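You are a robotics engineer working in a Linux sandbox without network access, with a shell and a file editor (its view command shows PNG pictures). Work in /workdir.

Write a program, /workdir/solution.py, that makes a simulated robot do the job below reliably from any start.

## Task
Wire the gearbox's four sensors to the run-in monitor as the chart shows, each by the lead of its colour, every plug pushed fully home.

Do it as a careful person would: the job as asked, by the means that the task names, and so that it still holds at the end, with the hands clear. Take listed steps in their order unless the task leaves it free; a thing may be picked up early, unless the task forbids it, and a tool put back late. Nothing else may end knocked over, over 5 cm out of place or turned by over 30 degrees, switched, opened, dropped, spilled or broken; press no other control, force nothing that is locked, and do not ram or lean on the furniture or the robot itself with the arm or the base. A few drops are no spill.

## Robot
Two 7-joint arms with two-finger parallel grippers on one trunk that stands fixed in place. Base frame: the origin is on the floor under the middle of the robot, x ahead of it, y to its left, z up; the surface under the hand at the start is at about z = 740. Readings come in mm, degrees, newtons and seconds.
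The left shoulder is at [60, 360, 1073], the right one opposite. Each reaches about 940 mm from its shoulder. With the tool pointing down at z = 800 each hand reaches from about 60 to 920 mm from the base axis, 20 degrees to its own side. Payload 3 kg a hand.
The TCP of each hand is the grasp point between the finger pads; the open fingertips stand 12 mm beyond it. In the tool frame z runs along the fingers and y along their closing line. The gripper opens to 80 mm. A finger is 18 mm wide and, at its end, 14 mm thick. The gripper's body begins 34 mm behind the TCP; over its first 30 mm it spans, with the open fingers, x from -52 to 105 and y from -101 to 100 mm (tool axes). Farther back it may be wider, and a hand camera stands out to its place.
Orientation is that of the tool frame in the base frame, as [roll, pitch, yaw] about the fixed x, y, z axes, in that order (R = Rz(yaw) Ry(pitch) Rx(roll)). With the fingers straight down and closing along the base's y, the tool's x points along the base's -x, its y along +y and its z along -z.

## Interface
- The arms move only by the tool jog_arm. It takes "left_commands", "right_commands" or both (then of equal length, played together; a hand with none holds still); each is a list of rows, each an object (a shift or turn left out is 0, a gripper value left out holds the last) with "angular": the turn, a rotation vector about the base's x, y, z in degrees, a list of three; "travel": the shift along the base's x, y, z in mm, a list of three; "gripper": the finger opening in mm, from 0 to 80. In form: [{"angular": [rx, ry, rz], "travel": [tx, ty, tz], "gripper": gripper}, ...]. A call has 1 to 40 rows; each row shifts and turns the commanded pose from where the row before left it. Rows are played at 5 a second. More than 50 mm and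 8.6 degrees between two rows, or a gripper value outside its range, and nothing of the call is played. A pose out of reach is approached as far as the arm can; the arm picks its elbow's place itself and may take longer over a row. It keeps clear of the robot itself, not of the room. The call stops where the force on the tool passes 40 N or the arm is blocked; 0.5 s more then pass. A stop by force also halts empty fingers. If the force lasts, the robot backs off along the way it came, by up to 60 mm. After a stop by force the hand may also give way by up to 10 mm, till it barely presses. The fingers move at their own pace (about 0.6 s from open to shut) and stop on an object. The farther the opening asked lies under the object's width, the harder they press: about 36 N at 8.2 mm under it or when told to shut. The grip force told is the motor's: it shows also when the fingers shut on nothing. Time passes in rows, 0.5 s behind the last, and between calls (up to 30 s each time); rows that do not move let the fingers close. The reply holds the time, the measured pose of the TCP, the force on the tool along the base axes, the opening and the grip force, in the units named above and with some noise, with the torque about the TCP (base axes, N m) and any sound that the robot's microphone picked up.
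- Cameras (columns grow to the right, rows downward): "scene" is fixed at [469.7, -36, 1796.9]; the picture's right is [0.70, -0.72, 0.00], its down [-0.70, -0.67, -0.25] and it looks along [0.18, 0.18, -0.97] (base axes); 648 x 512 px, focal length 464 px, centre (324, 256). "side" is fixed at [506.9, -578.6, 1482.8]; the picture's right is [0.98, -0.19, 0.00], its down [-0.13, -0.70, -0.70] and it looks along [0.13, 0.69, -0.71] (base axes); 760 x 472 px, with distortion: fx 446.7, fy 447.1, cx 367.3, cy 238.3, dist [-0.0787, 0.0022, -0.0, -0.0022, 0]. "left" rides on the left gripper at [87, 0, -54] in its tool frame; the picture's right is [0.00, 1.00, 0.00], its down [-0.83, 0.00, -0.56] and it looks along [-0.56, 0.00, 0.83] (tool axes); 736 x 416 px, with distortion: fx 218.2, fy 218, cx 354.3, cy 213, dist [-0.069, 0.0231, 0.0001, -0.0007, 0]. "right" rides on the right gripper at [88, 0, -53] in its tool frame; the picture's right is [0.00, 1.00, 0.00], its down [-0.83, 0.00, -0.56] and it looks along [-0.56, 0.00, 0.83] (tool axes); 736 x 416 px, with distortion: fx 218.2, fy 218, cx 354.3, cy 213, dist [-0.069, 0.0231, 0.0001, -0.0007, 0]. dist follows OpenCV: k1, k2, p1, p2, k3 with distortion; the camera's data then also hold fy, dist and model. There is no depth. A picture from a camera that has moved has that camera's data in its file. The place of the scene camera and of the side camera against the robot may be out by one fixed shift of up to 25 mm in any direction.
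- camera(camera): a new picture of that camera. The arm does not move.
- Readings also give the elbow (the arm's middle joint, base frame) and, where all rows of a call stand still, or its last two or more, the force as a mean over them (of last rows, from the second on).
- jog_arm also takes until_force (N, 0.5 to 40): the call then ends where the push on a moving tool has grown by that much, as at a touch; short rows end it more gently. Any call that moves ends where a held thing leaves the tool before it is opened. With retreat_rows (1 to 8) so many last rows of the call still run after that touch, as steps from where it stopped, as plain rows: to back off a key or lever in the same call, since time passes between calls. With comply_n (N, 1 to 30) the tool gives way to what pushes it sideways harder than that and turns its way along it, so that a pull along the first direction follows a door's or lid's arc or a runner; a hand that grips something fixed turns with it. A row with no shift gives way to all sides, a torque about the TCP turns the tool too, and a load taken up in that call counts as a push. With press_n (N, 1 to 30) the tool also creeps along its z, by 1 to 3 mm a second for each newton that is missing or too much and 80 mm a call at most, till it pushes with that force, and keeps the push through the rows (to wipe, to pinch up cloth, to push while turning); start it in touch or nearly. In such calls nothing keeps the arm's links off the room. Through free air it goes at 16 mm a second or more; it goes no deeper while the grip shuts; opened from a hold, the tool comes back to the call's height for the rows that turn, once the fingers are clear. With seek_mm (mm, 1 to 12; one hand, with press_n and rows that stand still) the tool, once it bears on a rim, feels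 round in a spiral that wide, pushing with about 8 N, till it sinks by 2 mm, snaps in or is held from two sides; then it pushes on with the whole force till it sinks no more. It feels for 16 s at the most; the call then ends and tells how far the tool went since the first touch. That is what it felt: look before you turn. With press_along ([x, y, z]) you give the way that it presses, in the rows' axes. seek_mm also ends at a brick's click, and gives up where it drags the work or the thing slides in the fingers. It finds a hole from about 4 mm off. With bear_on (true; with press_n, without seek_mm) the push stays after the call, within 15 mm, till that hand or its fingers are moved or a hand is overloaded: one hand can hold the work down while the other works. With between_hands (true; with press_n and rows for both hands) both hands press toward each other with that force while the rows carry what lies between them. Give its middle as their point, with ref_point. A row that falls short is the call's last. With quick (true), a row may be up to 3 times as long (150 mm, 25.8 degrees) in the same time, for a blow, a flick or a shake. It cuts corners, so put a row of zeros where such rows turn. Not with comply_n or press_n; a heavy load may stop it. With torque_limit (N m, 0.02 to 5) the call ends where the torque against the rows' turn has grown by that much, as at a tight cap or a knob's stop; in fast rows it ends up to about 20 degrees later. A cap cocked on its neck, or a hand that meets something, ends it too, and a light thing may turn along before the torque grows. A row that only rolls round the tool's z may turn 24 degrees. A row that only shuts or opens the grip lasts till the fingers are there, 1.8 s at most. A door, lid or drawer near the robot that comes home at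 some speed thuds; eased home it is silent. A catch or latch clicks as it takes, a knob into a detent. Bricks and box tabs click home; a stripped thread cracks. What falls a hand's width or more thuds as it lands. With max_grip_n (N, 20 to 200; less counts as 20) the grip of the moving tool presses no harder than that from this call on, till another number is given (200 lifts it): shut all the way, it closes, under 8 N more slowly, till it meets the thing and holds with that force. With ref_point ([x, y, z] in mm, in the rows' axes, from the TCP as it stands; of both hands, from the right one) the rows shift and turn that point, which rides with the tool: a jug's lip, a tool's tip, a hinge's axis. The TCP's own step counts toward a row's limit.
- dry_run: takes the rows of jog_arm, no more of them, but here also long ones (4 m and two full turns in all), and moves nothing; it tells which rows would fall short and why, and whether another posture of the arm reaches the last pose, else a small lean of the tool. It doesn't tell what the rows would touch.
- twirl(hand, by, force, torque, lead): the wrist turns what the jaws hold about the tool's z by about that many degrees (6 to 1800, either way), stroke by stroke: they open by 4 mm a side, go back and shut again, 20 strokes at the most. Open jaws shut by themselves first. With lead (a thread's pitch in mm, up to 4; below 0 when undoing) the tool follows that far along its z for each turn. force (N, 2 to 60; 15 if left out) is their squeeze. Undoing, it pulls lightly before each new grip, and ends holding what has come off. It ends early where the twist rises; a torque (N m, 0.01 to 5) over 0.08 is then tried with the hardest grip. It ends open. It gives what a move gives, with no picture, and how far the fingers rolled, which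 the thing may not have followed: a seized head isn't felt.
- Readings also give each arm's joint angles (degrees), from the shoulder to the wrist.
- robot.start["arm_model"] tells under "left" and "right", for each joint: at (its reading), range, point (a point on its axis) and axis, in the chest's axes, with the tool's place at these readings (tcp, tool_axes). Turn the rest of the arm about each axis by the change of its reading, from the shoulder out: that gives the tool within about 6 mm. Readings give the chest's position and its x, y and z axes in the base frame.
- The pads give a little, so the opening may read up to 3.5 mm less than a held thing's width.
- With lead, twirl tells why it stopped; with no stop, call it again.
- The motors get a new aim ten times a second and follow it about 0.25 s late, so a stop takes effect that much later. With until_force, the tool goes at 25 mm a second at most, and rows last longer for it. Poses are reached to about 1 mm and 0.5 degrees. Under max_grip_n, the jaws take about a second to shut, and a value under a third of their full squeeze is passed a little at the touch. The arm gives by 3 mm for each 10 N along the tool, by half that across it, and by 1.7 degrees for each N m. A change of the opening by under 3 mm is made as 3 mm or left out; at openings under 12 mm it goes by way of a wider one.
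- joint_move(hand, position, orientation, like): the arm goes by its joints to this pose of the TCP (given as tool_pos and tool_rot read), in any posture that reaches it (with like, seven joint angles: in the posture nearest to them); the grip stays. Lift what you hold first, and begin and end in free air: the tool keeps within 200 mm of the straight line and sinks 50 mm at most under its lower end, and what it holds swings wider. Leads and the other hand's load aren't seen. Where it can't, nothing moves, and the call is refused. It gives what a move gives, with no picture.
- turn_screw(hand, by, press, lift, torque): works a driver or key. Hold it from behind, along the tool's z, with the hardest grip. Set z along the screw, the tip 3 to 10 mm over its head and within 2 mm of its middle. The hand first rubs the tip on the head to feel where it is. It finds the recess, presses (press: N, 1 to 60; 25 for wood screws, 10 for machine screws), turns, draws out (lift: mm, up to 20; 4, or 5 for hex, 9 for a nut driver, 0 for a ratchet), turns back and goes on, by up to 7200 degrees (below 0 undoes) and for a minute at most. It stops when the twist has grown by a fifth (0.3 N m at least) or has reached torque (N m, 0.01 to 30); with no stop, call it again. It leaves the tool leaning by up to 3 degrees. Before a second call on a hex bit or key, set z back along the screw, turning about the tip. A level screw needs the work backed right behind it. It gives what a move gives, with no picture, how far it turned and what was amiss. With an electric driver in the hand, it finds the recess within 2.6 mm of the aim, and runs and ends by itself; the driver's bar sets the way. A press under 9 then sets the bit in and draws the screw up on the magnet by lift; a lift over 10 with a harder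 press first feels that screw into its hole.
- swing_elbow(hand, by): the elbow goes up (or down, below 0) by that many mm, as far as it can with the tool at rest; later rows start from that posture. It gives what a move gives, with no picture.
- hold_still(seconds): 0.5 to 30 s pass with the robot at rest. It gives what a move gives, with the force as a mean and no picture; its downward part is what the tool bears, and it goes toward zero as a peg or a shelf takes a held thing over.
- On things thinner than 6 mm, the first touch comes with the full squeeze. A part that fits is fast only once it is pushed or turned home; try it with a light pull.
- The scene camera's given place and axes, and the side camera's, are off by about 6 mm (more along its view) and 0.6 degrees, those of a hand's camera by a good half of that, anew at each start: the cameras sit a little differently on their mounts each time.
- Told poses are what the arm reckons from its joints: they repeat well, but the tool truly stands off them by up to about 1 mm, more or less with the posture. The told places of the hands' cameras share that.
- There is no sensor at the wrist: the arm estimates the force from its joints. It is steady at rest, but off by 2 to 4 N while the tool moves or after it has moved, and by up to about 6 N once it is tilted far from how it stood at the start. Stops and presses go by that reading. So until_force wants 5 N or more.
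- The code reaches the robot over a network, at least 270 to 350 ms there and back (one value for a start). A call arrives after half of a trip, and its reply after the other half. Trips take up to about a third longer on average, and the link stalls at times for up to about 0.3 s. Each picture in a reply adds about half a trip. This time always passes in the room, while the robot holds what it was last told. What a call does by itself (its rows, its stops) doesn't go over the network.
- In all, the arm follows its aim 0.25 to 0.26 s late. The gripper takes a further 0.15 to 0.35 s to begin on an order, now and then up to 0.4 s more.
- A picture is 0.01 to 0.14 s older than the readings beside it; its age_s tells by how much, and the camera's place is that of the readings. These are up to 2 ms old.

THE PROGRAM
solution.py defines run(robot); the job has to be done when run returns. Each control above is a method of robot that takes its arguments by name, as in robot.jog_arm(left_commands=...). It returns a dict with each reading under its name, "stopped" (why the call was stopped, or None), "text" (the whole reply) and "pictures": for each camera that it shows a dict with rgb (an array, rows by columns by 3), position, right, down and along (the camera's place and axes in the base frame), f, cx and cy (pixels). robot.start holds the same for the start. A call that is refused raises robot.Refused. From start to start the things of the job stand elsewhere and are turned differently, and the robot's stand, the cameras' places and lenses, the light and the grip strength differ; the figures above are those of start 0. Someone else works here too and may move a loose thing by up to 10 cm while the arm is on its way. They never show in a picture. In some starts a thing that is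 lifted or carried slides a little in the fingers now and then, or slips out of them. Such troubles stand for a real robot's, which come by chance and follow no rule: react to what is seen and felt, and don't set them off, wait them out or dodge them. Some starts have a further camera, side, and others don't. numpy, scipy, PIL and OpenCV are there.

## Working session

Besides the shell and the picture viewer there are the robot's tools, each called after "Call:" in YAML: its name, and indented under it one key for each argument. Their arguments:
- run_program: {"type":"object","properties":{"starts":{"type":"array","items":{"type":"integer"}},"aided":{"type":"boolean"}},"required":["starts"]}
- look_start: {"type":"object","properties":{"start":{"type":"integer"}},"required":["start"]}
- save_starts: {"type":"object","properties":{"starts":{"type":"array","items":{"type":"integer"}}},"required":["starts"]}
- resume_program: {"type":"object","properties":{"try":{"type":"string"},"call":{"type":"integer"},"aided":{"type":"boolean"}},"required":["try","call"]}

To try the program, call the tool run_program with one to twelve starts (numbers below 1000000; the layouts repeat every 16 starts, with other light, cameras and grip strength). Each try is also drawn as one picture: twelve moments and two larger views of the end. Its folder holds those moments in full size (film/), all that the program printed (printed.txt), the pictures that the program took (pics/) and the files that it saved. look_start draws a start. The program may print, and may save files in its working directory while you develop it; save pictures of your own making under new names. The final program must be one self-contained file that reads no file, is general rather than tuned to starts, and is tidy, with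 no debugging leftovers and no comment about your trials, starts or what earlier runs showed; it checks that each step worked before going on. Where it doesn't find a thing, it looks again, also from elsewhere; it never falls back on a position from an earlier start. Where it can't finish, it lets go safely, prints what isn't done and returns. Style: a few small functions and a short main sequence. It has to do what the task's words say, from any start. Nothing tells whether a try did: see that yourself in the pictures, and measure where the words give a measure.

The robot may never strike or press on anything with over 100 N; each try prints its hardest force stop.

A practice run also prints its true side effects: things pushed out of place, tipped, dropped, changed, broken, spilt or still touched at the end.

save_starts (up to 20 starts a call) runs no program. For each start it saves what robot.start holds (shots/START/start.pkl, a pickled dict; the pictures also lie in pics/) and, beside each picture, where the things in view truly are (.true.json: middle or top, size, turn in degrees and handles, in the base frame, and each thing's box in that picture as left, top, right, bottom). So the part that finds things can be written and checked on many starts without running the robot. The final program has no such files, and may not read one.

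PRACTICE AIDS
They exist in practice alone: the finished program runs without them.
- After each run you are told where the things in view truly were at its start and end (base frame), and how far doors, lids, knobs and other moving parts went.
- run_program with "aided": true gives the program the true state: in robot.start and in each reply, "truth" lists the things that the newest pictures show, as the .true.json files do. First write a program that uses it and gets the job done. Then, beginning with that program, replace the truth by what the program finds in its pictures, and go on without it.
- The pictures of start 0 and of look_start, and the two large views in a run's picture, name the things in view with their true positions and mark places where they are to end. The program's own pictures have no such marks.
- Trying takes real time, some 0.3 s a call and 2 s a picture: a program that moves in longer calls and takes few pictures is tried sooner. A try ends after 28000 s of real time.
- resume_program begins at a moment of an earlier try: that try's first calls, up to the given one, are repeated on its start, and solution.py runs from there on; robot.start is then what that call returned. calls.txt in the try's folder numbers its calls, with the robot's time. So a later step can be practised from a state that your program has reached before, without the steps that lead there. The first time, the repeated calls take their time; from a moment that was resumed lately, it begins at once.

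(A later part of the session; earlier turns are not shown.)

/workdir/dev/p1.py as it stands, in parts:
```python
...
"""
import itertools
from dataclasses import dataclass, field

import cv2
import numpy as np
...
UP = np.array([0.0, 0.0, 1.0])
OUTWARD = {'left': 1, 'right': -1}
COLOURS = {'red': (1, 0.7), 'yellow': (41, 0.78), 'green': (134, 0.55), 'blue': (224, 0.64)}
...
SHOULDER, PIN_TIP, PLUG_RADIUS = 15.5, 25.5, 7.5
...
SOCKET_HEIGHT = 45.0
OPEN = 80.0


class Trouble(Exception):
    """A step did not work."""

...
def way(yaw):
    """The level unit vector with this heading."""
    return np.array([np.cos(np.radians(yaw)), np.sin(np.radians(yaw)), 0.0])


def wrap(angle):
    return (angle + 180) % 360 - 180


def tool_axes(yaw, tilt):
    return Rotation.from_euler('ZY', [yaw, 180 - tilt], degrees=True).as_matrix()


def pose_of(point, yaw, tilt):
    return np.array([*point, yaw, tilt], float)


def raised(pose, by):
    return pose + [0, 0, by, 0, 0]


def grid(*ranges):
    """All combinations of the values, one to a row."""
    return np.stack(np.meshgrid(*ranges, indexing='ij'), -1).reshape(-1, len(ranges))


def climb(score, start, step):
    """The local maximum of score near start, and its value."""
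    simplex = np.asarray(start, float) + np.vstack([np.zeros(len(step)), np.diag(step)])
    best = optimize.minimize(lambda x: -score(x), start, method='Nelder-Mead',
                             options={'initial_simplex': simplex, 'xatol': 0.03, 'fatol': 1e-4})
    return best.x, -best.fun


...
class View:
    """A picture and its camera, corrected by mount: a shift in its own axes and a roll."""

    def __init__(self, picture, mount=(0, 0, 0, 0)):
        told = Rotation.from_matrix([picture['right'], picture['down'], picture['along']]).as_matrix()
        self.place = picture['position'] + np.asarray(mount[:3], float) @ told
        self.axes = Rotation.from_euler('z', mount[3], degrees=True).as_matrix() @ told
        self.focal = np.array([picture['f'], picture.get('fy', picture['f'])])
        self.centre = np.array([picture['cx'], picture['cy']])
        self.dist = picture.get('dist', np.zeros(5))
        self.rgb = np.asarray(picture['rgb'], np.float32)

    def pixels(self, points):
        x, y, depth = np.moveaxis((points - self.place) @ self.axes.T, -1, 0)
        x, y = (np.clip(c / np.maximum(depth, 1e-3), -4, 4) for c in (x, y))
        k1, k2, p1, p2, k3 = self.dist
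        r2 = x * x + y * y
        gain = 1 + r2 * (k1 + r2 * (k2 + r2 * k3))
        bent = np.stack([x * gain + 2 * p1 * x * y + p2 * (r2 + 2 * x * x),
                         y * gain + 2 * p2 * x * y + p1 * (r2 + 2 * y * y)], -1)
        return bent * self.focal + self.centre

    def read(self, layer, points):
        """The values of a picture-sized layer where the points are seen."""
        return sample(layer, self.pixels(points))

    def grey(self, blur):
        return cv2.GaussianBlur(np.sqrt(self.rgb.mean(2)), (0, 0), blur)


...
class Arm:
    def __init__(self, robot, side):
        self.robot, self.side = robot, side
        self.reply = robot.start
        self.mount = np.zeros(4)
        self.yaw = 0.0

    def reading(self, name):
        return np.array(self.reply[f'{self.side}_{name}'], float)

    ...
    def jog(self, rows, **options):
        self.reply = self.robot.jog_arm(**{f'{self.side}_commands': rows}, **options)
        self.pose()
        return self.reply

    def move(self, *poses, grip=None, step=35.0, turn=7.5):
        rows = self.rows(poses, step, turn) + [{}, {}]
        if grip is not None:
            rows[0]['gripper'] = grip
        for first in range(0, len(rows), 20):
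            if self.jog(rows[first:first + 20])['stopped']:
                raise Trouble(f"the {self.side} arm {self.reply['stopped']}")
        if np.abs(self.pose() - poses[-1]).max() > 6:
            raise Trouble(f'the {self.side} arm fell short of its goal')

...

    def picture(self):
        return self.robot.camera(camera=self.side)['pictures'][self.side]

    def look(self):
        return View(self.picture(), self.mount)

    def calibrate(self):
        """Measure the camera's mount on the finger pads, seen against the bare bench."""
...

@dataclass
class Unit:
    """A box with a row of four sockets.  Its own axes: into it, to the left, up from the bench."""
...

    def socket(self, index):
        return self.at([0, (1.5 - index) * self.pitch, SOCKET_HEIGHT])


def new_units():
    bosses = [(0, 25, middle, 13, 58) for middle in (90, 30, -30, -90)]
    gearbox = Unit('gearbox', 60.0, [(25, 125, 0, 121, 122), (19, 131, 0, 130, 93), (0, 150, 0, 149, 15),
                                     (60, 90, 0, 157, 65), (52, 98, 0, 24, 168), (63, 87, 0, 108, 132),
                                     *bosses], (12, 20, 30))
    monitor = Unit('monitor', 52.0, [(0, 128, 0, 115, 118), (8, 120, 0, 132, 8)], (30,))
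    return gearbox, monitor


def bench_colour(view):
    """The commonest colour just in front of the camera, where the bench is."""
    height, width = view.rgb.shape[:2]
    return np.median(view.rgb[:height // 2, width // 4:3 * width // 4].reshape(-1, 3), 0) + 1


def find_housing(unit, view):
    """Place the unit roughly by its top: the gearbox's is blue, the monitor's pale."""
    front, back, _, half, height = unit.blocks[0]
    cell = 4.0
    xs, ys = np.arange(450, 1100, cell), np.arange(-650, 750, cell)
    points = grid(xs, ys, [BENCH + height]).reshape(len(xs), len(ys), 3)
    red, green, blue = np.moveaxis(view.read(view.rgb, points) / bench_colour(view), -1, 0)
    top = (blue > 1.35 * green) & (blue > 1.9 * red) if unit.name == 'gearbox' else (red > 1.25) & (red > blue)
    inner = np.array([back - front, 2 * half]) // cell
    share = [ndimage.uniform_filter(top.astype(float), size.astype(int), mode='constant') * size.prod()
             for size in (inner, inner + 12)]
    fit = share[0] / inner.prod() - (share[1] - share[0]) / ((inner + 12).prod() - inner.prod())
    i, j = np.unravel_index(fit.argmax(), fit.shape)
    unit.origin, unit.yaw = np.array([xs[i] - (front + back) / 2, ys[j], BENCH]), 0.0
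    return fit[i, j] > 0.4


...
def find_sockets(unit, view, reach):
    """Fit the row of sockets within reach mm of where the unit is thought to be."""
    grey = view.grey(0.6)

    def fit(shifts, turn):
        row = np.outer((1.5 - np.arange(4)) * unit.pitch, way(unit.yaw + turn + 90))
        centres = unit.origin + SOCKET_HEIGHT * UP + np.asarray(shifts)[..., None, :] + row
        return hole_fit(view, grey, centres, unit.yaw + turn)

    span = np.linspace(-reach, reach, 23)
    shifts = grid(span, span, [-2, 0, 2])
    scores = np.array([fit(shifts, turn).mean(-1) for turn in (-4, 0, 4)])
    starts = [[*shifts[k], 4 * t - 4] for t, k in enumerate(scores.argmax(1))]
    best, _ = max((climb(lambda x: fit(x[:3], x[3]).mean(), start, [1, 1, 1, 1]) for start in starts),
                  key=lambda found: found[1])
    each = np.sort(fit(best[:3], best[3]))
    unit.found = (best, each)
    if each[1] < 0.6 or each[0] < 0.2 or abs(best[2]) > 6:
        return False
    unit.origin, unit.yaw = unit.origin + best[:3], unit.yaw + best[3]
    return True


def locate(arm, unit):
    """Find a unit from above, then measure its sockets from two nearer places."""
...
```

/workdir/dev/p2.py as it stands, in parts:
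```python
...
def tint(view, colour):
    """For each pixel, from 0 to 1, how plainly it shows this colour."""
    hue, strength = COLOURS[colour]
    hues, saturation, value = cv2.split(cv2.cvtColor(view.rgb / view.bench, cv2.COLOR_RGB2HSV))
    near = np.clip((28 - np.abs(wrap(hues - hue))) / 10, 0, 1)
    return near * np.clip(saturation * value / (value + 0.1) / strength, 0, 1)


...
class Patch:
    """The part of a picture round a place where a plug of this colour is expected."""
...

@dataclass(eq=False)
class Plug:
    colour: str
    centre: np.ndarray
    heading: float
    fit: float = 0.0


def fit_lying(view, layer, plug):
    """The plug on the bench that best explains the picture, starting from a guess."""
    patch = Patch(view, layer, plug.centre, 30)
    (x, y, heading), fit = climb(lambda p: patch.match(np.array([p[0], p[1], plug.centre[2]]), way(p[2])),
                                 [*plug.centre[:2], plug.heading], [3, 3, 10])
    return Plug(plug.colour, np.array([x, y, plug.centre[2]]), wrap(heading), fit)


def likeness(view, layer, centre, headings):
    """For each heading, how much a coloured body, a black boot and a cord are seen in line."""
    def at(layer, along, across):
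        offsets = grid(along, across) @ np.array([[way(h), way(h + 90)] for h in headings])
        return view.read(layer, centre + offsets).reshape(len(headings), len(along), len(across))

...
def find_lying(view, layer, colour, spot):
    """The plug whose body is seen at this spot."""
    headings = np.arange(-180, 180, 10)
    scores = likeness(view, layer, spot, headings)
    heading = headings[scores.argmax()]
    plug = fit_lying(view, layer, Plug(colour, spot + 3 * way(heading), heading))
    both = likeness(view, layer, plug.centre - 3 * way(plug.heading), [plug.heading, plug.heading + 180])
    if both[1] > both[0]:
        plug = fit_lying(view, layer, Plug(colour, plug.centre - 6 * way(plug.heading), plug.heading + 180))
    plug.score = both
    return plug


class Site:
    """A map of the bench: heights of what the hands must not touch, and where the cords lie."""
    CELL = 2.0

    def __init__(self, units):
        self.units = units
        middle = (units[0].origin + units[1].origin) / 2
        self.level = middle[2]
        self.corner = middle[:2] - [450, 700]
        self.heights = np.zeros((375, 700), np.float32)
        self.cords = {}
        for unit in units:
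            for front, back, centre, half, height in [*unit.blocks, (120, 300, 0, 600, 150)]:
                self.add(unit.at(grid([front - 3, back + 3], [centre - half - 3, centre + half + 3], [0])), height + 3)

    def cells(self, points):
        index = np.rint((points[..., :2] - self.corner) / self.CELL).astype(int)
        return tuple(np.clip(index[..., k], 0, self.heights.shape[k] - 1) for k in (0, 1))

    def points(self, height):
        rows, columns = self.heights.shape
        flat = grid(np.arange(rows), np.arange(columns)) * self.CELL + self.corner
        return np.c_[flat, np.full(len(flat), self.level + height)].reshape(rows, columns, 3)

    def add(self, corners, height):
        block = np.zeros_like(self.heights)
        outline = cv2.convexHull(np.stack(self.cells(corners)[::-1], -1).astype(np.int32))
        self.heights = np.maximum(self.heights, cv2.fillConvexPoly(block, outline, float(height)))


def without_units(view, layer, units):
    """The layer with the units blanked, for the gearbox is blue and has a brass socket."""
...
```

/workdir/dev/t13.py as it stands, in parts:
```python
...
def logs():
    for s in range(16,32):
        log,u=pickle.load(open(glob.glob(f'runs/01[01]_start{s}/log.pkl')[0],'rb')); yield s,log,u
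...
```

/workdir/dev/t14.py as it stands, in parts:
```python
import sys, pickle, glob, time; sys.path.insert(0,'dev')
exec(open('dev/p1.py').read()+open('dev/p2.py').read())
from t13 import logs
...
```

View /workdir/v/a.png

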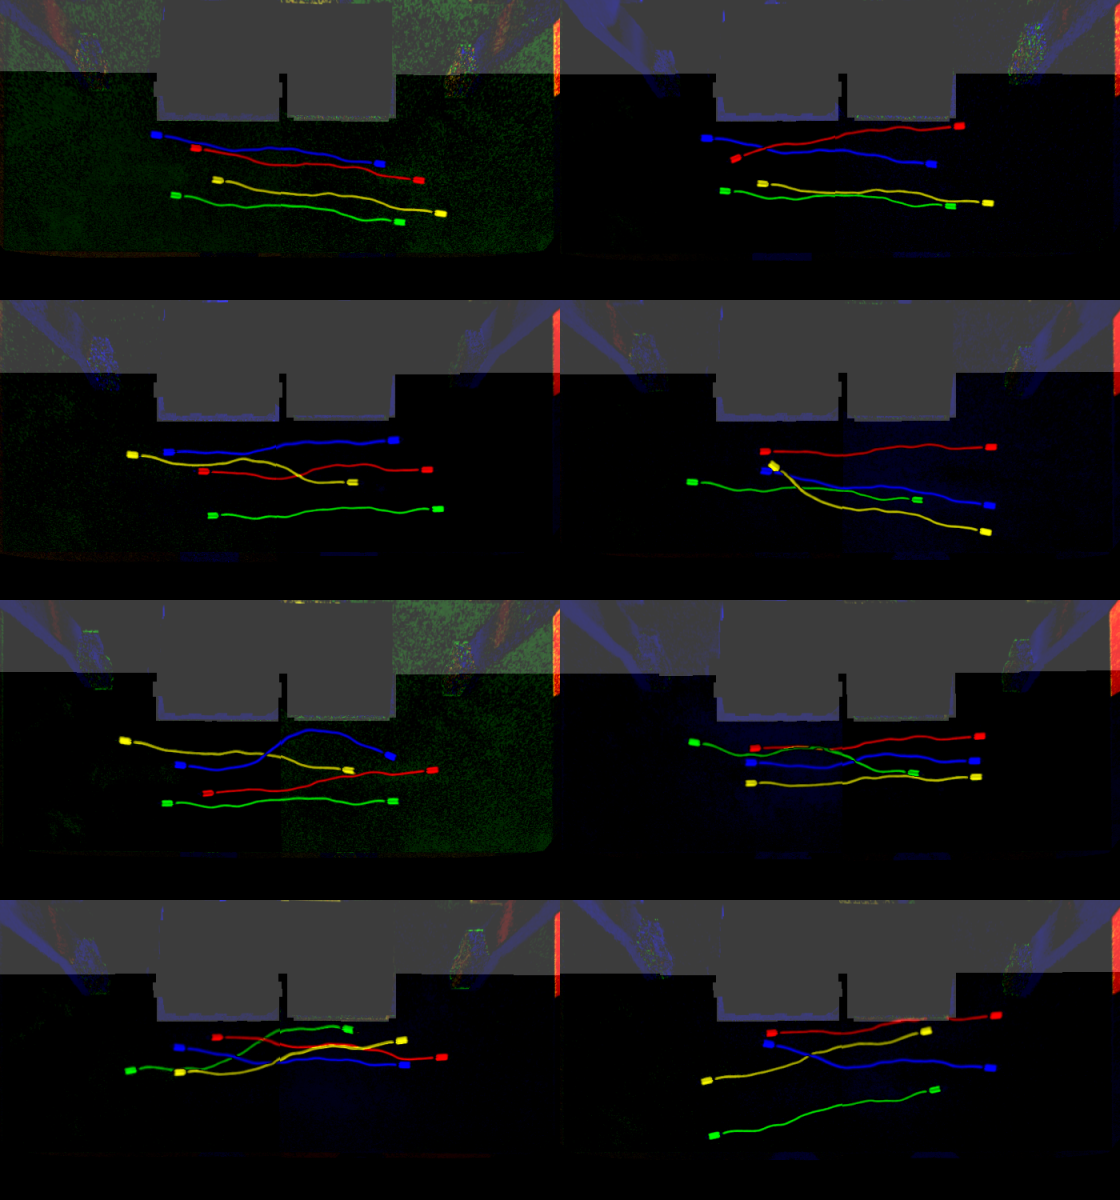

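```bash
cd /workdir; python - <<'E'
s=open('dev/p2.py').read()
s=s[:s.index("class Site:")]
s=s.replace("    plug.score = both\n","").replace("np.clip(saturation * value / (value + 0.1) / strength, 0, 1)","np.clip((saturation * value / (value + 0.1) - 0.08) / (strength - 0.16), 0, 1)")
s+='''def without_units(view, layer, ends):
    """The layer with the units and the plugs in them blanked: the gearbox is blue, one socket brass."""
    boxes = [unit.at(grid([front - 2, back], [middle - half - 2, middle + half + 2], [10 if front else 30, height + 2]))
             for unit in {end.unit for end in ends} for front, back, middle, half, height in unit.blocks if height > 20]
    boxes += [end.at(grid([-42, 0], [-10, 10], [-9, 9])) for end in ends if end.state != 'loose']
    layer = layer.copy()
    for corners in boxes:
        cv2.fillConvexPoly(layer, cv2.convexHull(view.pixels(corners).astype(np.int32)), 0.0)
    return layer


# ---------------------------------------------------------------- the bench map

def hand_points(opening):
    """Points on the parts of the hand that can meet something, in the tool frame."""
    fingers = [grid(np.linspace(-9, 9, 5), side * (opening / 2 + np.linspace(0, thick, 5)), [z])
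               for z, thick in ((12, 14), (0, 16), (-15, 21), (-30, 26)) for side in (-1, 1)]
    body = [grid([x], np.linspace(-101, 101, 26), [z])
            for x, z in ((-20, -34), (0, -34), (20, -34), (-31, -55), (31, -55), (-31, -100), (31, -100))]
    cameras = [grid([x], np.linspace(-24, 24, 7), [z])
               for x, z in ((-28, -45), (-40, -45), (-52, -45), (-52, -82), (50, -62), (74, -63), (81, -54),
                            (88, -43), (95, -48), (103, -52), (110, -57), (96, -79))]
    wrist = [np.array([60 * way(angle) + z * UP for angle in range(0, 360, 15)]) for z in (-130, -200)]
    return np.concatenate(fingers + body + cameras + wrist)


class Site:
    """A map of the bench: the heights of what the hands must not touch, and where the cords lie."""
    CELL = 2.0

    def __init__(self, ends):
        units = {end.unit for end in ends}
        middle = np.mean([unit.origin for unit in units], 0)
        self.level = middle[2]
        self.corner = middle[:2] - [400, 620]
        self.heights = np.zeros((330, 620), np.float32)
        self.cords = {}
        for unit in units:
            for front, back, centre, half, height in [*unit.blocks, (120, 300, 0, 600, 150)]:
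                self.add(unit.at(grid([front - 3, back + 3], [centre - half - 3, centre + half + 3], [0])), height + 3)
        self.heights = self.plus(seated=[end for end in ends if end.state != 'loose']).heights

    def cells(self, points):
        index = np.rint((points[..., :2] - self.corner) / self.CELL).astype(int)
        return tuple(np.clip(index[..., k], 0, self.heights.shape[k] - 1) for k in (0, 1))

    def points(self, height):
        rows, columns = self.heights.shape
        flat = grid(np.arange(rows), np.arange(columns)) * self.CELL + self.corner
        return np.c_[flat, np.full(len(flat), self.level + height)].reshape(rows, columns, 3)

    def add(self, corners, height):
        outline = cv2.convexHull(np.stack(self.cells(corners)[::-1], -1).astype(np.int32))
        block = cv2.fillConvexPoly(np.zeros_like(self.heights), outline, float(height))
        self.heights = np.maximum(self.heights, block)

    def plus(self, lying=(), seated=(), margin=0):
        """A copy with these plugs lying about, these ends plugged in, and everything grown by a margin."""
        site = copy.copy(self)
        for plug in lying:
            frame = [way(plug.heading), way(plug.heading + 90)]
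            site.add(plug.centre + grid([-24, 25], [-9, 9]) @ frame, 2 * PLUG_RADIUS + 1)
        for end in seated:
            site.add(end.at(grid([-58, 0], [-9, 9], [0])), SOCKET_HEIGHT + 9)
        if margin:
            site.heights = ndimage.maximum_filter(site.heights, int(2 * margin / self.CELL) + 1) + margin
        return site

    def clearance(self, points):
        """How far the lowest of each set of points is above what is under it."""
        return (points[..., 2] - self.level - self.heights[self.cells(points)]).min(-1)

    def other_cords(self, colour):
        return np.max([cords for other, cords in self.cords.items() if other != colour], 0)


def placed(poses, opening):
    """The hand's points at each of these poses."""
    poses = np.asarray(poses)
    axes = np.array([tool_axes(*pose[3:]).T for pose in poses])
    return poses[:, None, :3] + hand_points(opening) @ axes


def find_plugs(site, views, ends, colour):
    """The plugs of this colour seen lying on the bench, the surest first.  Maps its cord as well."""
    points = site.points(5.0)
    nearest = np.argmin([np.linalg.norm(points - view.place, axis=-1) for view in views], 0)
    layers = [without_units(view, tint(view, colour), ends) for view in views]
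    seen = np.choose(nearest, [cv2.remap(layer, view.pixels(points).astype(np.float32), None, cv2.INTER_LINEAR)
                               for layer, view in zip(layers, views)])
    site.cords[colour] = seen
    solid = cv2.GaussianBlur(seen, (0, 0), 2.5) * (cv2.blur(seen, (31, 31)) < 0.35) * (site.heights < 60)
    plugs = []
    while len(plugs) < 6 and solid.max() > 0.45:
        cell = np.unravel_index(solid.argmax(), solid.shape)
        view, layer = views[nearest[cell]], layers[nearest[cell]]
        sight = view.place - points[cell]
        plugs.append(find_lying(view, layer, colour, points[cell] + sight / sight[2] * (PLUG_RADIUS - 5.0)))
        solid[np.linalg.norm(points - points[cell], axis=-1) < 22] = 0
    return sorted((plug for plug in plugs if plug.fit > 0.78), key=lambda plug: -plug.fit)
'''
open('dev/p2.py','w').write(s)

s=open('dev/p1.py').read()
s=s.replace("import itertools\nfrom dataclasses import dataclass, field\n","import copy\nimport functools\nimport itertools\nfrom dataclasses import dataclass\n")
s=s.replace("def __init__(self, picture, mount=(0, 0, 0, 0)):","def __init__(self, picture, mount=(0, 0, 0, 0), bench=None):")
s=s.replace("        self.rgb = np.asarray(picture['rgb'], np.float32)\n","""        self.rgb = np.asarray(picture['rgb'], np.float32)
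        height, width = self.rgb.shape[:2]
        near = self.rgb[height // 6:height // 2, width // 4:3 * width // 4]
        self.bench = np.median(near, (0, 1)) + 1 if bench is None else bench
""")
s=s.replace('"""A picture and its camera, corrected by mount: a shift in its own axes and a roll."""','''"""A picture and its camera, corrected by mount: a shift in its own axes and a roll.

    Colours are judged against the bench's; if it isn't given, the picture must look down on the bench.
    """''')
a=s.index("def bench_colour"); b=s.index("def find_housing"); s=s[:a]+s[b:]
s=s.replace("/ bench_colour(view)","/ view.bench").replace("@dataclass\nclass Unit","@dataclass(eq=False)\nclass Unit")
s=s.replace("    unit.found = (best, each)\n","")
s=s.replace("        self.mount = np.zeros(4)\n","        self.mount = np.zeros(4)\n        self.bench = None\n")
s=s.replace("return View(self.picture(), self.mount)","return View(self.picture(), self.mount, self.bench)")
a=s.index("    def move(self"); b=s.index("    def picture(self)")
s=s[:a]+'''    def move(self, *poses, grip=None, step=35.0):
        rows = self.rows(poses, step, 7.5) + [{}, {}]
        if grip is not None:
            rows[0]['gripper'] = grip
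        for first in range(0, len(rows), 40):
            reply = self.jog(rows[first:first + 40])
            if reply['stopped'] or 'out of reach' in reply['text']:
                raise Trouble(f"the {self.side} arm {reply['stopped'] or 'cannot reach its goal'}")

    def feel(self, goal, force=10.0, step=4.0):
        """Go slowly to the goal, or till something is touched.  Returns the distance left."""
        self.jog(self.rows([goal], step, 3.0)[:39] + [{}], until_force=force)
        return np.linalg.norm((self.pose() - goal)[:3])

    def grip(self, opening):
        self.jog([{'gripper': float(opening)}, {}, {}])
        return self.reading('width')

    def reaches(self, *poses):
        rows = next(rows for scale in (1, 1.5, 2, 4) if len(rows := self.rows(poses, 45 * scale, 8 * scale)) <= 40)
        return 'fall short' not in self.robot.dry_run(**{f'{self.side}_commands': rows})['text']

'''+s[b:]
s=s.replace('''    def socket(self, index):
        return self.at([0, (1.5 - index) * self.pitch, SOCKET_HEIGHT])

''','''
@dataclass(eq=False)
class End:
    """One end of a lead, the socket it belongs in and the arm that serves that socket."""
    colour: str
    arm: Arm
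    unit: Unit
    index: int              # of the socket, from the left
    state: str = 'loose'    # then 'started', then 'home'
    plug: 'Plug' = None     # where it was last seen lying
    partner: 'End' = None
    failures: np.ndarray = 0.0      # a penalty for each kind of grasp

    def at(self, local):
        """A point given from the mouth of the socket."""
        return self.unit.at(np.add(local, [0, (1.5 - self.index) * self.unit.pitch, SOCKET_HEIGHT]))

    def __str__(self):
        return f'{self.colour} plug for socket {self.index + 1} of the {self.unit.name}'

''')
s=s.replace("*bosses], (12, 20, 30))","*bosses], (10, 20, 30))")
open('dev/p1.py','w').write(s)
E
cat > dev/p3.py <<'E'


# ---------------------------------------------------------------- planning grasps

@functools.cache
def grasp_kinds():
    """Ways to take a lying plug, as poses in its own frame, with their openings and costs.

    Jaws that close askew turn the plug into line.  Only a low grasp from behind on the
    rear of the body will do for plugging in; the others serve to move it to a better place.
    """
    kinds = []
    for skew, flip, (tilt, lift), back in itertools.product(
            range(-70, 71, 10), (0, 180), ((30, 0), (20, 0), (10, 0), (0, 0), (0, 4)), (3, 11, 22, 40)):
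        direct = back == 11 and not flip and tilt > 0
        if (back == 11 and not direct) or (back > 11 and (lift or abs(skew) > 30)):
            continue
        slant, lean = np.radians([abs(skew), tilt])
        opening = min(OPEN, 2 * (12 + 9 * np.sin(slant)) / np.cos(slant))
        height = 12 * np.cos(lean) + 9 * np.sin(lean) + 0.8 + lift
        cost = abs(skew) / 12 + abs(tilt - 20) / 20 + flip / 60 + (0 if direct else MOVE_COST + back / 4)
        behind = back - 2 * (direct and abs(skew) > 10)
        kinds.append((pose_of([-behind, 0, height - PLUG_RADIUS], skew + flip, tilt), opening, cost, direct, lift))
    poses, openings, costs, direct, lifts = map(np.array, zip(*kinds))
    hands = np.concatenate([placed([pose], opening) for pose, opening in zip(poses, openings)])
    swept = np.array([pose[:3] + grid(np.linspace(-9, 9, 4), np.linspace(-1, 1, 31) * (opening / 2 + 14))
                      @ [way(pose[3]), way(pose[3] + 90)] for pose, opening in zip(poses, openings)])
    return SimpleNamespace(poses=poses, openings=openings, costs=costs, direct=direct, hands=hands, swept=swept,
                           snag=(openings + 28) * np.where(lifts > 0, 0.8, 3.0))


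def from_plug(plug, points):
    return plug.centre + points @ [way(plug.heading), way(plug.heading + 90), UP]


def grasp_costs(site, end, plug=None):
    """The cost of each kind of grasp, which is infinite where the hand has no room."""
    kinds, plug = grasp_kinds(), plug or end.plug
    cords = site.other_cords(end.colour)[site.cells(from_plug(plug, kinds.swept))].mean(1)
    costs = kinds.costs + cords * kinds.snag + end.failures + MOVE_COST * (kinds.direct & ~plugs_in(end))
    return np.where(site.clearance(from_plug(plug, kinds.hands)) >= 0, costs, np.inf)


def plugs_in(end):
    """Which kinds of grasp let the hand push the plug home in this end's socket."""
    kinds = grasp_kinds()
    return kinds.direct & np.isin(kinds.poses[:, 4], end.unit.tilts)


def grasp_pose(plug, kind):
    local = grasp_kinds().poses[kind]
    return pose_of(from_plug(plug, local[:3]), wrap(plug.heading + local[3]), local[4])


def among(site, ends, *without):
    """The map with all loose plugs on it but those of the given ends."""
    return site.plus(lying=[end.plug for end in ends if end.plug and end not in without])


def far_end(end):
    """Where the other end of this lead is, if that is known."""
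    other = end.partner
    return other.at([-60, 0, 0]) if other.state != 'loose' else other.plug and other.plug.centre


def next_step(site, ends):
    """Which end to take next, and whether to 'plug' it in, 'move' it, or 'tow' its lead by it.

    Plugs that would get hard to reach between plugged ones go first, and outer sockets late.
    """
    def effort(end, seated=(), gone=None):
        return min(grasp_costs(among(site, ends, end, gone).plus(seated=seated), end).min(), HOPELESS)

    lying = [end for end in ends if end.plug]
    now = {end: effort(end) for end in lying}
    steps = []
    for end in lying:
        others = [other for other in lying if other is not end and other.unit is end.unit]
        if now[end] >= HOPELESS:
            continue
        if end.partner.plug and np.isinf(grasp_costs(site, end.partner).min()):
            steps.append((now[end] - HOPELESS, end, 'tow'))
            continue
        urgency = effort(end, seated=others) - now[end]
        harm = sum(max(effort(other, [end], end) - now[other], 0) for other in others)
        relief = sum(max(now[other] - effort(other, gone=end), 0) for other in others)
        outward = (end.at([0, 0, 0]) + end.plug.centre - 2 * end.unit.origin)[1] * OUTWARD[end.arm.side]
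        drag = max(np.linalg.norm(end.partner.plug.centre - end.at([-60, 0, 0])) - 480, 0) if end.partner.plug else 0
        in_the_way = harm > MOVE_COST and urgency > MOVE_COST
        score = now[end] - urgency - relief / 4 + (MOVE_COST if in_the_way else 2 * harm) + outward / 60 + drag / 10
        steps.append((score, end, 'move' if in_the_way else 'plug'))
    if not steps:
        raise Trouble('no loose plug is seen where a hand can take it')
    return min(steps, key=lambda step: step[0])[1:]


def route(site, start, goal, opening, floor):
    """Poses from over start to over goal that clear the map, rising to floor mm over the bench."""
    length = np.linalg.norm((goal - start)[:2])
    shares = np.linspace(0, 1, int(max(length / 30, np.abs(goal - start)[3:].max() / 7)) + 2)
    poses = start + np.outer(shares, goal - start)
    needed = poses[:, 2] - site.plus(margin=12).clearance(placed(poses, opening))
    lowest = np.maximum(poses[:, 2], site.level + np.minimum(floor, 40 + shares * length))
    poses[:, 2] = ndimage.maximum_filter1d(np.maximum(needed, lowest), 3)
    return poses


def travel(arm, site, goal, floor=90.0, grip=None):
    """Rise, cross over and come down on the goal."""
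    poses = route(site, arm.pose(), goal, max(arm.reading('width'), grip or 0), floor)
    if poses[0, 2] > arm.pose()[2] + 2:
        arm.move(poses[0], step=20)
    arm.move(*poses[1:], grip=grip)
    if poses[-1, 2] > goal[2] + 1:
        arm.move(goal, step=20)


def can_travel(arm, site, goal, opening, *then):
    poses = route(site, arm.pose(), goal, opening, 90.0)
    return arm.reaches(poses[0], poses[-1], goal, *then)


# ---------------------------------------------------------------- handling plugs

@dataclass
class Hold:
    """A plug in the fingers: its middle from the TCP (ahead, left, up) with the hand at this tilt."""
    offset: np.ndarray
    tilt: float
    flipped: bool
    opening: float
    direct: bool

    def pose_for(self, centre, heading):
        """The hand's pose that puts the plug level at this place."""
        yaw = wrap(heading + 180 * self.flipped)
        return pose_of(centre - self.offset @ [way(yaw), way(yaw + 90), UP], yaw, self.tilt)


def choose_grasp(site, end, for_plugging):
    """The cheapest kind of grasp that the arm can reach."""
    kinds = grasp_kinds()
    costs = grasp_costs(site, end) + (0 if for_plugging else MOVE_COST * plugs_in(end))
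    refused = []
    for kind in np.argsort(costs)[:np.isfinite(costs).sum()]:
        pose = grasp_pose(end.plug, kind)
        if any(pose[3] * yaw > 0 and abs(pose[3]) >= abs(yaw) for yaw in refused):
            continue
        if can_travel(end.arm, site, raised(pose, HOVER), kinds.openings[kind], pose):
            return kind
        refused.append(pose[3])
    end.failures = end.failures + np.full(len(costs), 5.0)
    raise Trouble(f'the {end} is out of reach')


def pick(site, ends, end, for_plugging):
    """Look at the plug from close by, take it, and check that the fingers hold it."""
    arm, kinds, site = end.arm, grasp_kinds(), among(site, ends, end)
    kind = choose_grasp(site, end, for_plugging)
    difference = np.abs(kinds.poses - kinds.poses[kind])
    alike = (difference[:, 3] <= 10) & (difference[:, :3].max(1) < 4)
    travel(arm, site.plus(lying=[end.plug]), raised(grasp_pose(end.plug, kind), HOVER), grip=kinds.openings[kind])
    view = arm.look()
    plug = fit_lying(view, without_units(view, tint(view, end.colour), ends), end.plug)
    costs = np.where(alike, grasp_costs(site, end, plug), np.inf) + MOVE_COST * (kinds.direct != kinds.direct[kind])
    end.failures = end.failures + 6.0 * alike
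    if plug.fit < 0.8 or np.linalg.norm(plug.centre - end.plug.centre) > 15 or np.isinf(costs.min()):
        raise Trouble(f'the {end} is not lying as it was seen')
    kind = kind if np.isfinite(costs[kind]) else costs.argmin()
    pose, local = grasp_pose(plug, kind), kinds.poses[kind]
    arm.move(raised(pose, HOVER), raised(pose, 22), grip=kinds.openings[kind], step=15)
    short = arm.feel(pose)
    if short > 5:
        raise Trouble(f'the fingers do not get down beside the {end}')
    flipped = abs(local[3]) > 90
    offset = np.array([local[0] * (1 if flipped else -1), 0, plug.centre[2] - arm.pose()[2]])
    width = arm.grip(0)
    if width < 1.5:
        raise Trouble(f'the fingers have missed the {end}')
    end.failures = 0.0
    clean = abs(width - 12.9) < 1.3 and short < 2.5
    return Hold(offset, local[4], flipped, 24.0, bool(plugs_in(end)[kind] and clean))


def free_places(site, ends, end, hold):
    """Hand poses for laying a held plug where it can be taken cleanly, the best first."""
    arm, unit, anchor = end.arm, end.unit, far_end(end)
    site = among(site, ends, end)
    later = site.plus(seated=[other for other in ends if other is not end])
    room = ndimage.distance_transform_edt((site.other_cords(end.colour) < 0.4) & (site.heights == 0)) * site.CELL
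    side = OUTWARD[arm.side]
    places = []
    for spot in unit.at(grid(np.arange(-250, -100, 10), side * np.arange(-60, 281, 20), [PLUG_RADIUS])):
        lead = way(unit.yaw + 90 * side) * 500 if anchor is None else spot - anchor
        span = np.linalg.norm(lead)
        if span > LEAD_REACH and end.partner.state != 'loose':
            continue
        heading = side * np.clip(abs(np.degrees(np.arctan2(lead[1], lead[0]))), 60, 90)
        pose = hold.pose_for(spot, heading)
        retake = pose_of(spot - 11 * way(heading) + 8.2 * UP, heading, 30)
        if site.clearance(placed([raised(pose, 1)], 30))[0] < 0 or later.clearance(placed([retake], 24))[0] < 0:
            continue
        crowding = np.clip(36 - room[site.cells(spot + np.outer([-20, -8, 5], way(heading)))], 0, None).mean()
        places.append((crowding + np.linalg.norm(spot - end.plug.centre) / 20 + max(span - 560, 0) / 10, pose))
    return [pose for _, pose in sorted(places, key=lambda place: place[0])]


def lay_down(site, ends, end, hold):
    arm, around = end.arm, among(site, ends, end)
    for pose in free_places(site, ends, end, hold)[:40:3]:
        for turn in (0, 20):
            goal = pose - [0, 0, 0, turn * np.sign(pose[3]), 0]
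            if can_travel(arm, around, raised(goal, 22), hold.opening, goal):
                travel(arm, around, raised(goal, 22), floor=60)
                arm.feel(raised(goal, 1))
                arm.grip(hold.opening)
                return
    raise Trouble(f'there is no free place for the {end}')


def tow(site, ends, end, hold):
    """Draw the lead's other plug away from the units by lifting this one up and back."""
    arm, anchor = end.arm, end.partner.plug.centre
    over = np.array([end.unit.at([-290, 0, 0])[0], (anchor[1] + 2 * end.plug.centre[1]) / 3, anchor[2]])
    rise = np.sqrt(max(TOW_REACH ** 2 - np.sum((over - anchor) ** 2), 150 ** 2))
    goal = pose_of(over + rise * UP, np.clip(arm.pose()[3], -70, 70) if not hold.flipped else arm.pose()[3], hold.tilt)
    travel(arm, among(site, ends, end), goal)
    end.partner.plug = None


def check_hold(end, hold):
    """Measure the held plug against the bench, and correct the hold by what is seen."""
    arm = end.arm
    view, pose = arm.look(), arm.pose()
    frame = np.array([way(0), way(90), UP]) @ tool_axes(0, hold.tilt) @ arm.axes().T
    patch = Patch(view, tint(view, end.colour), pose[:3], 30)

    def match(p):
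        axis = np.array([np.cos(np.radians(p[3])), 0, np.sin(np.radians(p[3]))]) @ frame
        doubt = ((p[0] - hold.offset[0]) / 6) ** 2 + (p[3] / 12) ** 2
        return patch.match(pose[:3] + p[:3] @ frame, axis) - 0.01 * doubt

    (*offset, pitch), fit = climb(match, [*hold.offset, 0], [3, 1, 2, 6])
    if arm.reading('width') < 8 or fit < 0.8 or abs(pitch) > 12 or abs(offset[2] - hold.offset[2]) > 5:
        return False
    hold.offset, hold.tilt = np.array(offset), hold.tilt
    return True


def push_in(end):
    """Feel the pin into the socket ahead and push it home.  True if it was heard to snap in."""
    arm, axis = end.arm, way(end.unit.yaw)
    heard = str(arm.jog([{}] * 5, press_n=28, seek_mm=5, press_along=axis.tolist()).get('heard'))
    return 'snap' in heard


def gap(end):
    """How far the plug seen in this end's socket is short of home; None if there is none."""
    arm = end.arm
    arm.move(pose_of(end.at([5, 0, 135]) , end.unit.yaw, -10))
    view, axis = arm.look(), way(end.unit.yaw)
    patch = Patch(view, tint(view, end.colour), end.at([-22, 0, 0]), 30)
    (short, _), fit = climb(lambda p: patch.match(end.at([-SHOULDER - p[0], p[1], 0]), axis), [2, 0], [3, 1])
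    return short if fit > 0.8 else None


def plug_in(site, ends, end, hold):
    """Carry the held plug to its socket and push it in.  False if it is still in the fingers."""
    arm, unit = end.arm, end.unit
    travel(arm, among(site, ends, end), pose_of(end.at([-100, 0, 12]), unit.yaw, 0))
    if not check_hold(end, hold):
        return False
    ready = hold.pose_for(end.at([-PIN_TIP - 7, 0, 0]), unit.yaw)
    arm.move(ready, step=15)
    arm.move(ready)
    snapped = push_in(end)
    depth = (arm.pose() - ready)[:3] @ way(unit.yaw)
    if not snapped:
        arm.move(ready, ready - [*(40 * way(unit.yaw)), 0, 0], step=6)
        return False
    end.state = 'home'
    arm.grip(hold.opening)
    arm.move(raised(arm.pose(), 30) - [*(8 * way(unit.yaw)), 0, 0], step=10)
    arm.move(pose_of(end.at([-55, 0, 125]), unit.yaw, 15))
    gap(end)
    return True


# ---------------------------------------------------------------- the job

def lookout(arm, unit, shift=(0, 0)):
    return pose_of(unit.at([-126 + shift[0], (100 + shift[1]) * OUTWARD[arm.side], 270]), unit.yaw, -12)


def survey(posts, ends, shift):
    """Look down on the bench with both hands, and note where each loose plug lies."""
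    views = []
    for arm, unit in posts:
        travel(arm, Site(ends), lookout(arm, unit, shift), grip=OPEN)
    for arm, unit in posts:
        views.append(View(arm.picture(), arm.mount))
        arm.bench = views[-1].bench
    site = Site(ends)
    middle = np.mean([unit.origin[1] for _, unit in posts])
    for colour in COLOURS:
        loose = [end for end in ends if end.colour == colour and end.state == 'loose']
        plugs = sorted(find_plugs(site, views, ends, colour)[:len(loose)], key=lambda plug: -plug.centre[1])
        if len(plugs) == 1 and len(loose) == 2 and plugs[0].centre[1] < middle:
            loose.reverse()
        for end in ends:
            if end.colour == colour:
                end.plug = dict(zip(loose, plugs)).get(end)
    return site


def work_on(site, ends, end, action):
    hold = pick(site, ends, end, action == 'plug')
    if action == 'tow':
        tow(site, ends, end, hold)
    elif action == 'plug' and hold.direct and plug_in(site, ends, end, hold):
        return
    if end.arm.reading('width') > 1.5:
        lay_down(site, ends, end, hold)


def let_go(arm):
    """Open the fingers a little and rise clear."""
    arm.grip(max(arm.reading('width'), 24))
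    arm.move(raised(arm.pose(), 60), step=15)


def run(robot):
    arms = [Arm(robot, side) for side in OUTWARD]
    posts = list(zip(arms, new_units()))
    for arm in reversed(arms):
        arm.calibrate()
    for arm, unit in posts:
        locate(arm, unit)
        arm.move(lookout(arm, unit))
    ends = []
    for colour, sockets in {'red': (0, 2), 'blue': (1, 0), 'yellow': (2, 3), 'green': (3, 1)}.items():
        first, second = (End(colour, arm, unit, index) for (arm, unit), index in zip(posts, sockets))
        first.partner, second.partner = second, first
        ends += [first, second]
    troubles = 0
    for _ in range(24):
        site = survey(posts, ends, ((0, 0), (-50, 90), (30, -60))[troubles % 3])
        if all(end.state == 'home' for end in ends):
            break
        try:
            end, action = next_step(site, ends)
            for arm, unit in posts:
                if arm is not end.arm:
                    arm.move(lookout(arm, unit, (0, 150)))
            work_on(site, ends, end, action)
        except Trouble as trouble:
            print(trouble)
            troubles += 1
            for arm in arms:
                if arm.pose()[2] < site.level + 150:
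                    let_go(arm)
    print([str(end) for end in ends if end.state != 'home'])
E
python - <<'E'
s=open('/workdir/dev/p1.py').read()
s=s.replace("from dataclasses import dataclass\n","from dataclasses import dataclass\nfrom types import SimpleNamespace\n")
s=s.replace("OPEN = 80.0\n","OPEN = 80.0\nHOVER = 60.0\nLEAD_REACH, TOW_REACH = 500.0, 660.0\nMOVE_COST, HOPELESS = 12.0, 60.0\n")
open('/workdir/dev/p1.py','w').write(s)
E
cat > dev/dbg.py <<'E'


# ======== development logging
import pickle, time
np.set_printoptions(suppress=True, precision=1, linewidth=170)
LOG = []; TRUTH = [None]; DETAIL = open('detail.txt', 'w')
def D(*a):
    print(*a, file=DETAIL, flush=True)
def _picture(self):
    r = self.robot.camera(camera=self.side); TRUTH[0] = r.get('truth')
    pic = r['pictures'][self.side]
    import inspect
    tag = [f.function for f in inspect.stack()[1:5] if f.function not in ('look', 'wrapped')][0]
    LOG.append(dict(tag=tag, side=self.side, pic=pic, tcp=self.reading('tool_pos'), axes=self.axes(), mount=self.mount.copy(), bench=self.bench, truth=r.get('truth'), n=len(LOG)))
    return pic
Arm.picture = _picture
CALLS = [0]
_jog = Arm.jog
def _j(self, rows, **o):
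    r = _jog(self, rows, **o); CALLS[0] += 1
    if r.get('heard') or (r['stopped']) or 'seek_mm' in o or 'out of reach' in r['text']:
        extra = [l for l in r['text'].split('\n') if not l.startswith(('left_', 'right_', 'chest', 'time'))]
        D('     jog', self.side, r['time'], list(o), self.pose(), self.reading('wrist_force'), self.reading('width'), extra)
    return r
Arm.jog = _j
def near_truth(colour, p):
    ts = [t for t in (TRUTH[0] or []) if t['name'] == colour + ' plug']
    return min(ts, key=lambda t: np.linalg.norm(t['centre'] - p)) if ts else None
def spy(name, after):
    f = globals()[name]
    def wrapped(*a, **k):
        r = f(*a, **k); after(r, *a, **k); return r
    globals()[name] = wrapped
def rel(end, p): return ((p - end.unit.origin)[:2] * [1, OUTWARD[end.arm.side]]).round()
def _ns(r, site, ends):
    e = r[0]
    D(f't={e.arm.reply["time"]} pic{len(LOG)}', ' '.join(f'{x.colour[0]}{x.unit.name[0]}' + (f'{rel(x, x.plug.centre).astype(int).tolist()}{x.plug.heading:.0f}'.replace(' ', '') if x.plug else ':' + x.state) for x in ends))
    D('  ->', r[1], e); STEPS.append(f'{e.colour[0]}{e.unit.name[0]}:{r[1][0]}')
STEPS = []
spy('next_step', _ns)
spy('choose_grasp', lambda k, site, end, f: D('   grasp', grasp_kinds().poses[k], round(grasp_costs(site, end)[k], 1)))
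spy('pick', lambda h, site, ends, end, f: (D('   hold', h.offset, h.direct, end.arm.reading('width')), h.direct or STEPS.append('m')))
def _ch(r, end, hold):
    t = near_truth(end.colour, end.arm.pose()[:3]); s = ''
    if t:
        frame = tool_axes(0, hold.tilt) @ end.arm.axes().T
        s = ('truth', frame @ (t['centre'] - end.arm.pose()[:3]), t['yaw'], t.get('tilt'))
    LOG[-1].update(colour=end.colour, tilt=hold.tilt)
    D(f'   check pic{len(LOG) - 1}', r, hold.offset, hold.tilt, s); r or STEPS.append('badhold')
spy('check_hold', _ch)
spy('push_in', lambda r, end, *a: (D('   push', r, end.arm.pose()[:3] - end.at([0, 0, 0])), r or STEPS.append('nosnap')))
def _g(r, end):
    t = near_truth(end.colour, end.at([0, 0, 0])); LOG[-1].update(colour=end.colour)
    D(f'   gap pic{len(LOG) - 1}', r and round(r, 1), t and t['centre'] - end.at([0, 0, 0]))
spy('gap', _g)
spy('lay_down', lambda r, site, ends, end, hold: D('   laid', rel(end, end.arm.pose()[:3]), end.arm.pose()[2:]))
_Ti = Trouble.__init__
def _ti(self, *a): _Ti(self, *a); D('   TROUBLE', *a); STEPS.append('T')
Trouble.__init__ = _ti
_run = run
def run(robot):
    try: _run(robot)
    finally:
        pickle.dump(LOG, open('log.pkl', 'wb')); print(' '.join(STEPS))
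E
cat > dev/build.sh <<'E'
cd /workdir; cat dev/p1.py dev/p2.py dev/p3.py > dev/core.py; if [ "$1" = final ]; then cp dev/core.py solution.py; else cat dev/core.py dev/dbg.py > solution.py; fi
E
sh dev/build.sh; cat > dev/t16.py <<'E'
import sys, pickle, glob, time; sys.path.insert(0,'dev')
from core import *
from t13 import logs
class A:
    def __init__(s,side): s.side=side
for s,log,u in logs():
    units=new_units()
    for a,b in zip(units,u): a.origin,a.yaw=b
    posts=list(zip((A('left'),A('right')),units)); ends=[]
    for colour, sockets in {'red': (0, 2), 'blue': (1, 0), 'yellow': (2, 3), 'green': (3, 1)}.items():
        first, second = (End(colour, arm, unit, index) for (arm, unit), index in zip(posts, sockets))
        first.partner, second.partner = second, first
        ends += [first, second]
    views=[View(l['pic'],l['mount']) for l in log if l['tag']=='survey']
    t0=time.time(); site=Site(ends); fits=[]
    for c in COLOURS:
        P=find_plugs(site,views,ends,c); fits+=[round(float(p.fit),2) for p in P[2:]]
        for e,p in zip([e for e in ends if e.colour==c],sorted(P[:2],key=lambda p:-p.centre[1])): e.plug=p
    t1=time.time(); e,act=next_step(site,ends); t2=time.time()
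    out=[]
    for x in ends:
        c=grasp_costs(among(site,ends,x),x); k=c.argmin(); P=grasp_kinds().poses[k]
        out.append(f"{x.colour[0]}{x.unit.name[0]}:{c[k]:.0f}({P[3]:.0f},{P[4]:.0f}{'' if plugs_in(x)[k] else 'm'})")
    print(s%16,round(t1-t0,1),round(t2-t1,1),fits,' '.join(out),'->',act,e.colour,e.unit.name)
print(len(grasp_kinds().poses),grasp_kinds().hands.shape)
E
python dev/t16.py
```

```text
0 0.7 0.8 [] rg:20(-50,20) rm:1(10,30) bg:5(-60,20) bm:12(70,30) yg:0(0,20) ym:1(0,30) gg:0(0,20) gm:0(0,30) -> plug green gearbox
1 0.8 0.5 [] rg:1(0,10) rm:18(160,30m) bg:6(-70,20) bm:1(10,30) yg:0(0,20) ym:2(-20,30) gg:0(0,20) gm:12(0,30) -> plug blue monitor
2 0.7 0.4 [] rg:13(0,20) rm:0(0,30) bg:19(-40,20) bm:6(70,30) yg:0(0,20) ym:1(0,30) gg:0(0,20) gm:1(0,30) -> plug blue monitor
3 0.7 0.4 [] rg:4(-50,20) rm:0(0,30) bg:6(50,20) bm:0(0,30) yg:24(0,20m) ym:1(0,30) gg:0(0,20) gm:11(70,30) -> plug blue gearbox
4 0.7 0.4 [] rg:0(0,20) rm:1(0,30) bg:0(0,20) bm:9(70,30) yg:0(0,20) ym:15(10,30) gg:0(0,20) gm:0(0,30) -> plug green gearbox
5 0.7 0.4 [] rg:24(230,0m) rm:12(0,20m) bg:13(-70,20) bm:6(70,30) yg:0(0,20) ym:1(10,30) gg:0(0,20) gm:13(-10,30) -> plug green gearbox
6 0.7 0.3 [] rg:7(-70,30) rm:3(30,30) bg:4(-50,20) bm:7(70,30) yg:2(20,20) ym:6(60,30) gg:0(0,20) gm:inf(-70,30m) -> tow green gearbox
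7 0.7 0.4 [] rg:22(250,30m) rm:2(20,30) bg:5(-60,20) bm:0(0,30) yg:0(0,20) ym:6(60,30) gg:0(0,20) gm:0(0,30) -> plug yellow monitor
8 0.7 0.4 [] rg:21(-50,20) rm:17(40,0m) bg:1(10,10) bm:3(30,30) yg:3(0,20) ym:1(0,30) gg:0(0,20) gm:1(0,30) -> plug blue gearbox
9 0.7 0.3 [] rg:17(190,30m) rm:inf(-70,30m) bg:3(-40,20) bm:5(50,30) yg:0(0,20) ym:1(0,30) gg:0(0,20) gm:0(0,30) -> tow red gearbox
10 0.9 0.4 [] rg:11(-70,20) rm:17(170,20m) bg:0(0,20) bm:4(40,30) yg:0(0,20) ym:1(10,30) gg:0(0,20) gm:2(0,30) -> plug blue monitor
11 0.8 0.4 [] rg:5(-50,30) rm:6(60,30) bg:2(-20,20) bm:0(0,30) yg:0(0,20) ym:1(0,30) gg:0(0,20) gm:0(0,30) -> plug green gearbox
12 0.7 0.3 [] rg:16(-70,20) rm:0(0,30) bg:0(0,10) bm:1(0,30) yg:0(0,20) ym:1(10,30) gg:0(0,20) gm:1(0,30) -> plug blue monitor
13 1.0 0.3 [] rg:1(0,20) rm:1(10,30) bg:14(-10,10m) bm:inf(-70,30m) yg:6(-70,20) ym:4(40,30) gg:3(-40,20) gm:20(-10,0m) -> tow blue gearbox
14 0.7 0.4 [] rg:6(-60,30) rm:1(0,30) bg:0(0,20) bm:0(0,30) yg:0(0,20) ym:7(70,30) gg:0(0,20) gm:0(0,30) -> plug green gearbox
15 0.8 0.4 [] rg:6(-70,30) rm:14(0,0m) bg:5(-50,20) bm:1(-10,30) yg:0(0,20) ym:1(0,30) gg:0(0,20) gm:1(0,30) -> plug blue gearbox
307 (307, 514, 3)
```

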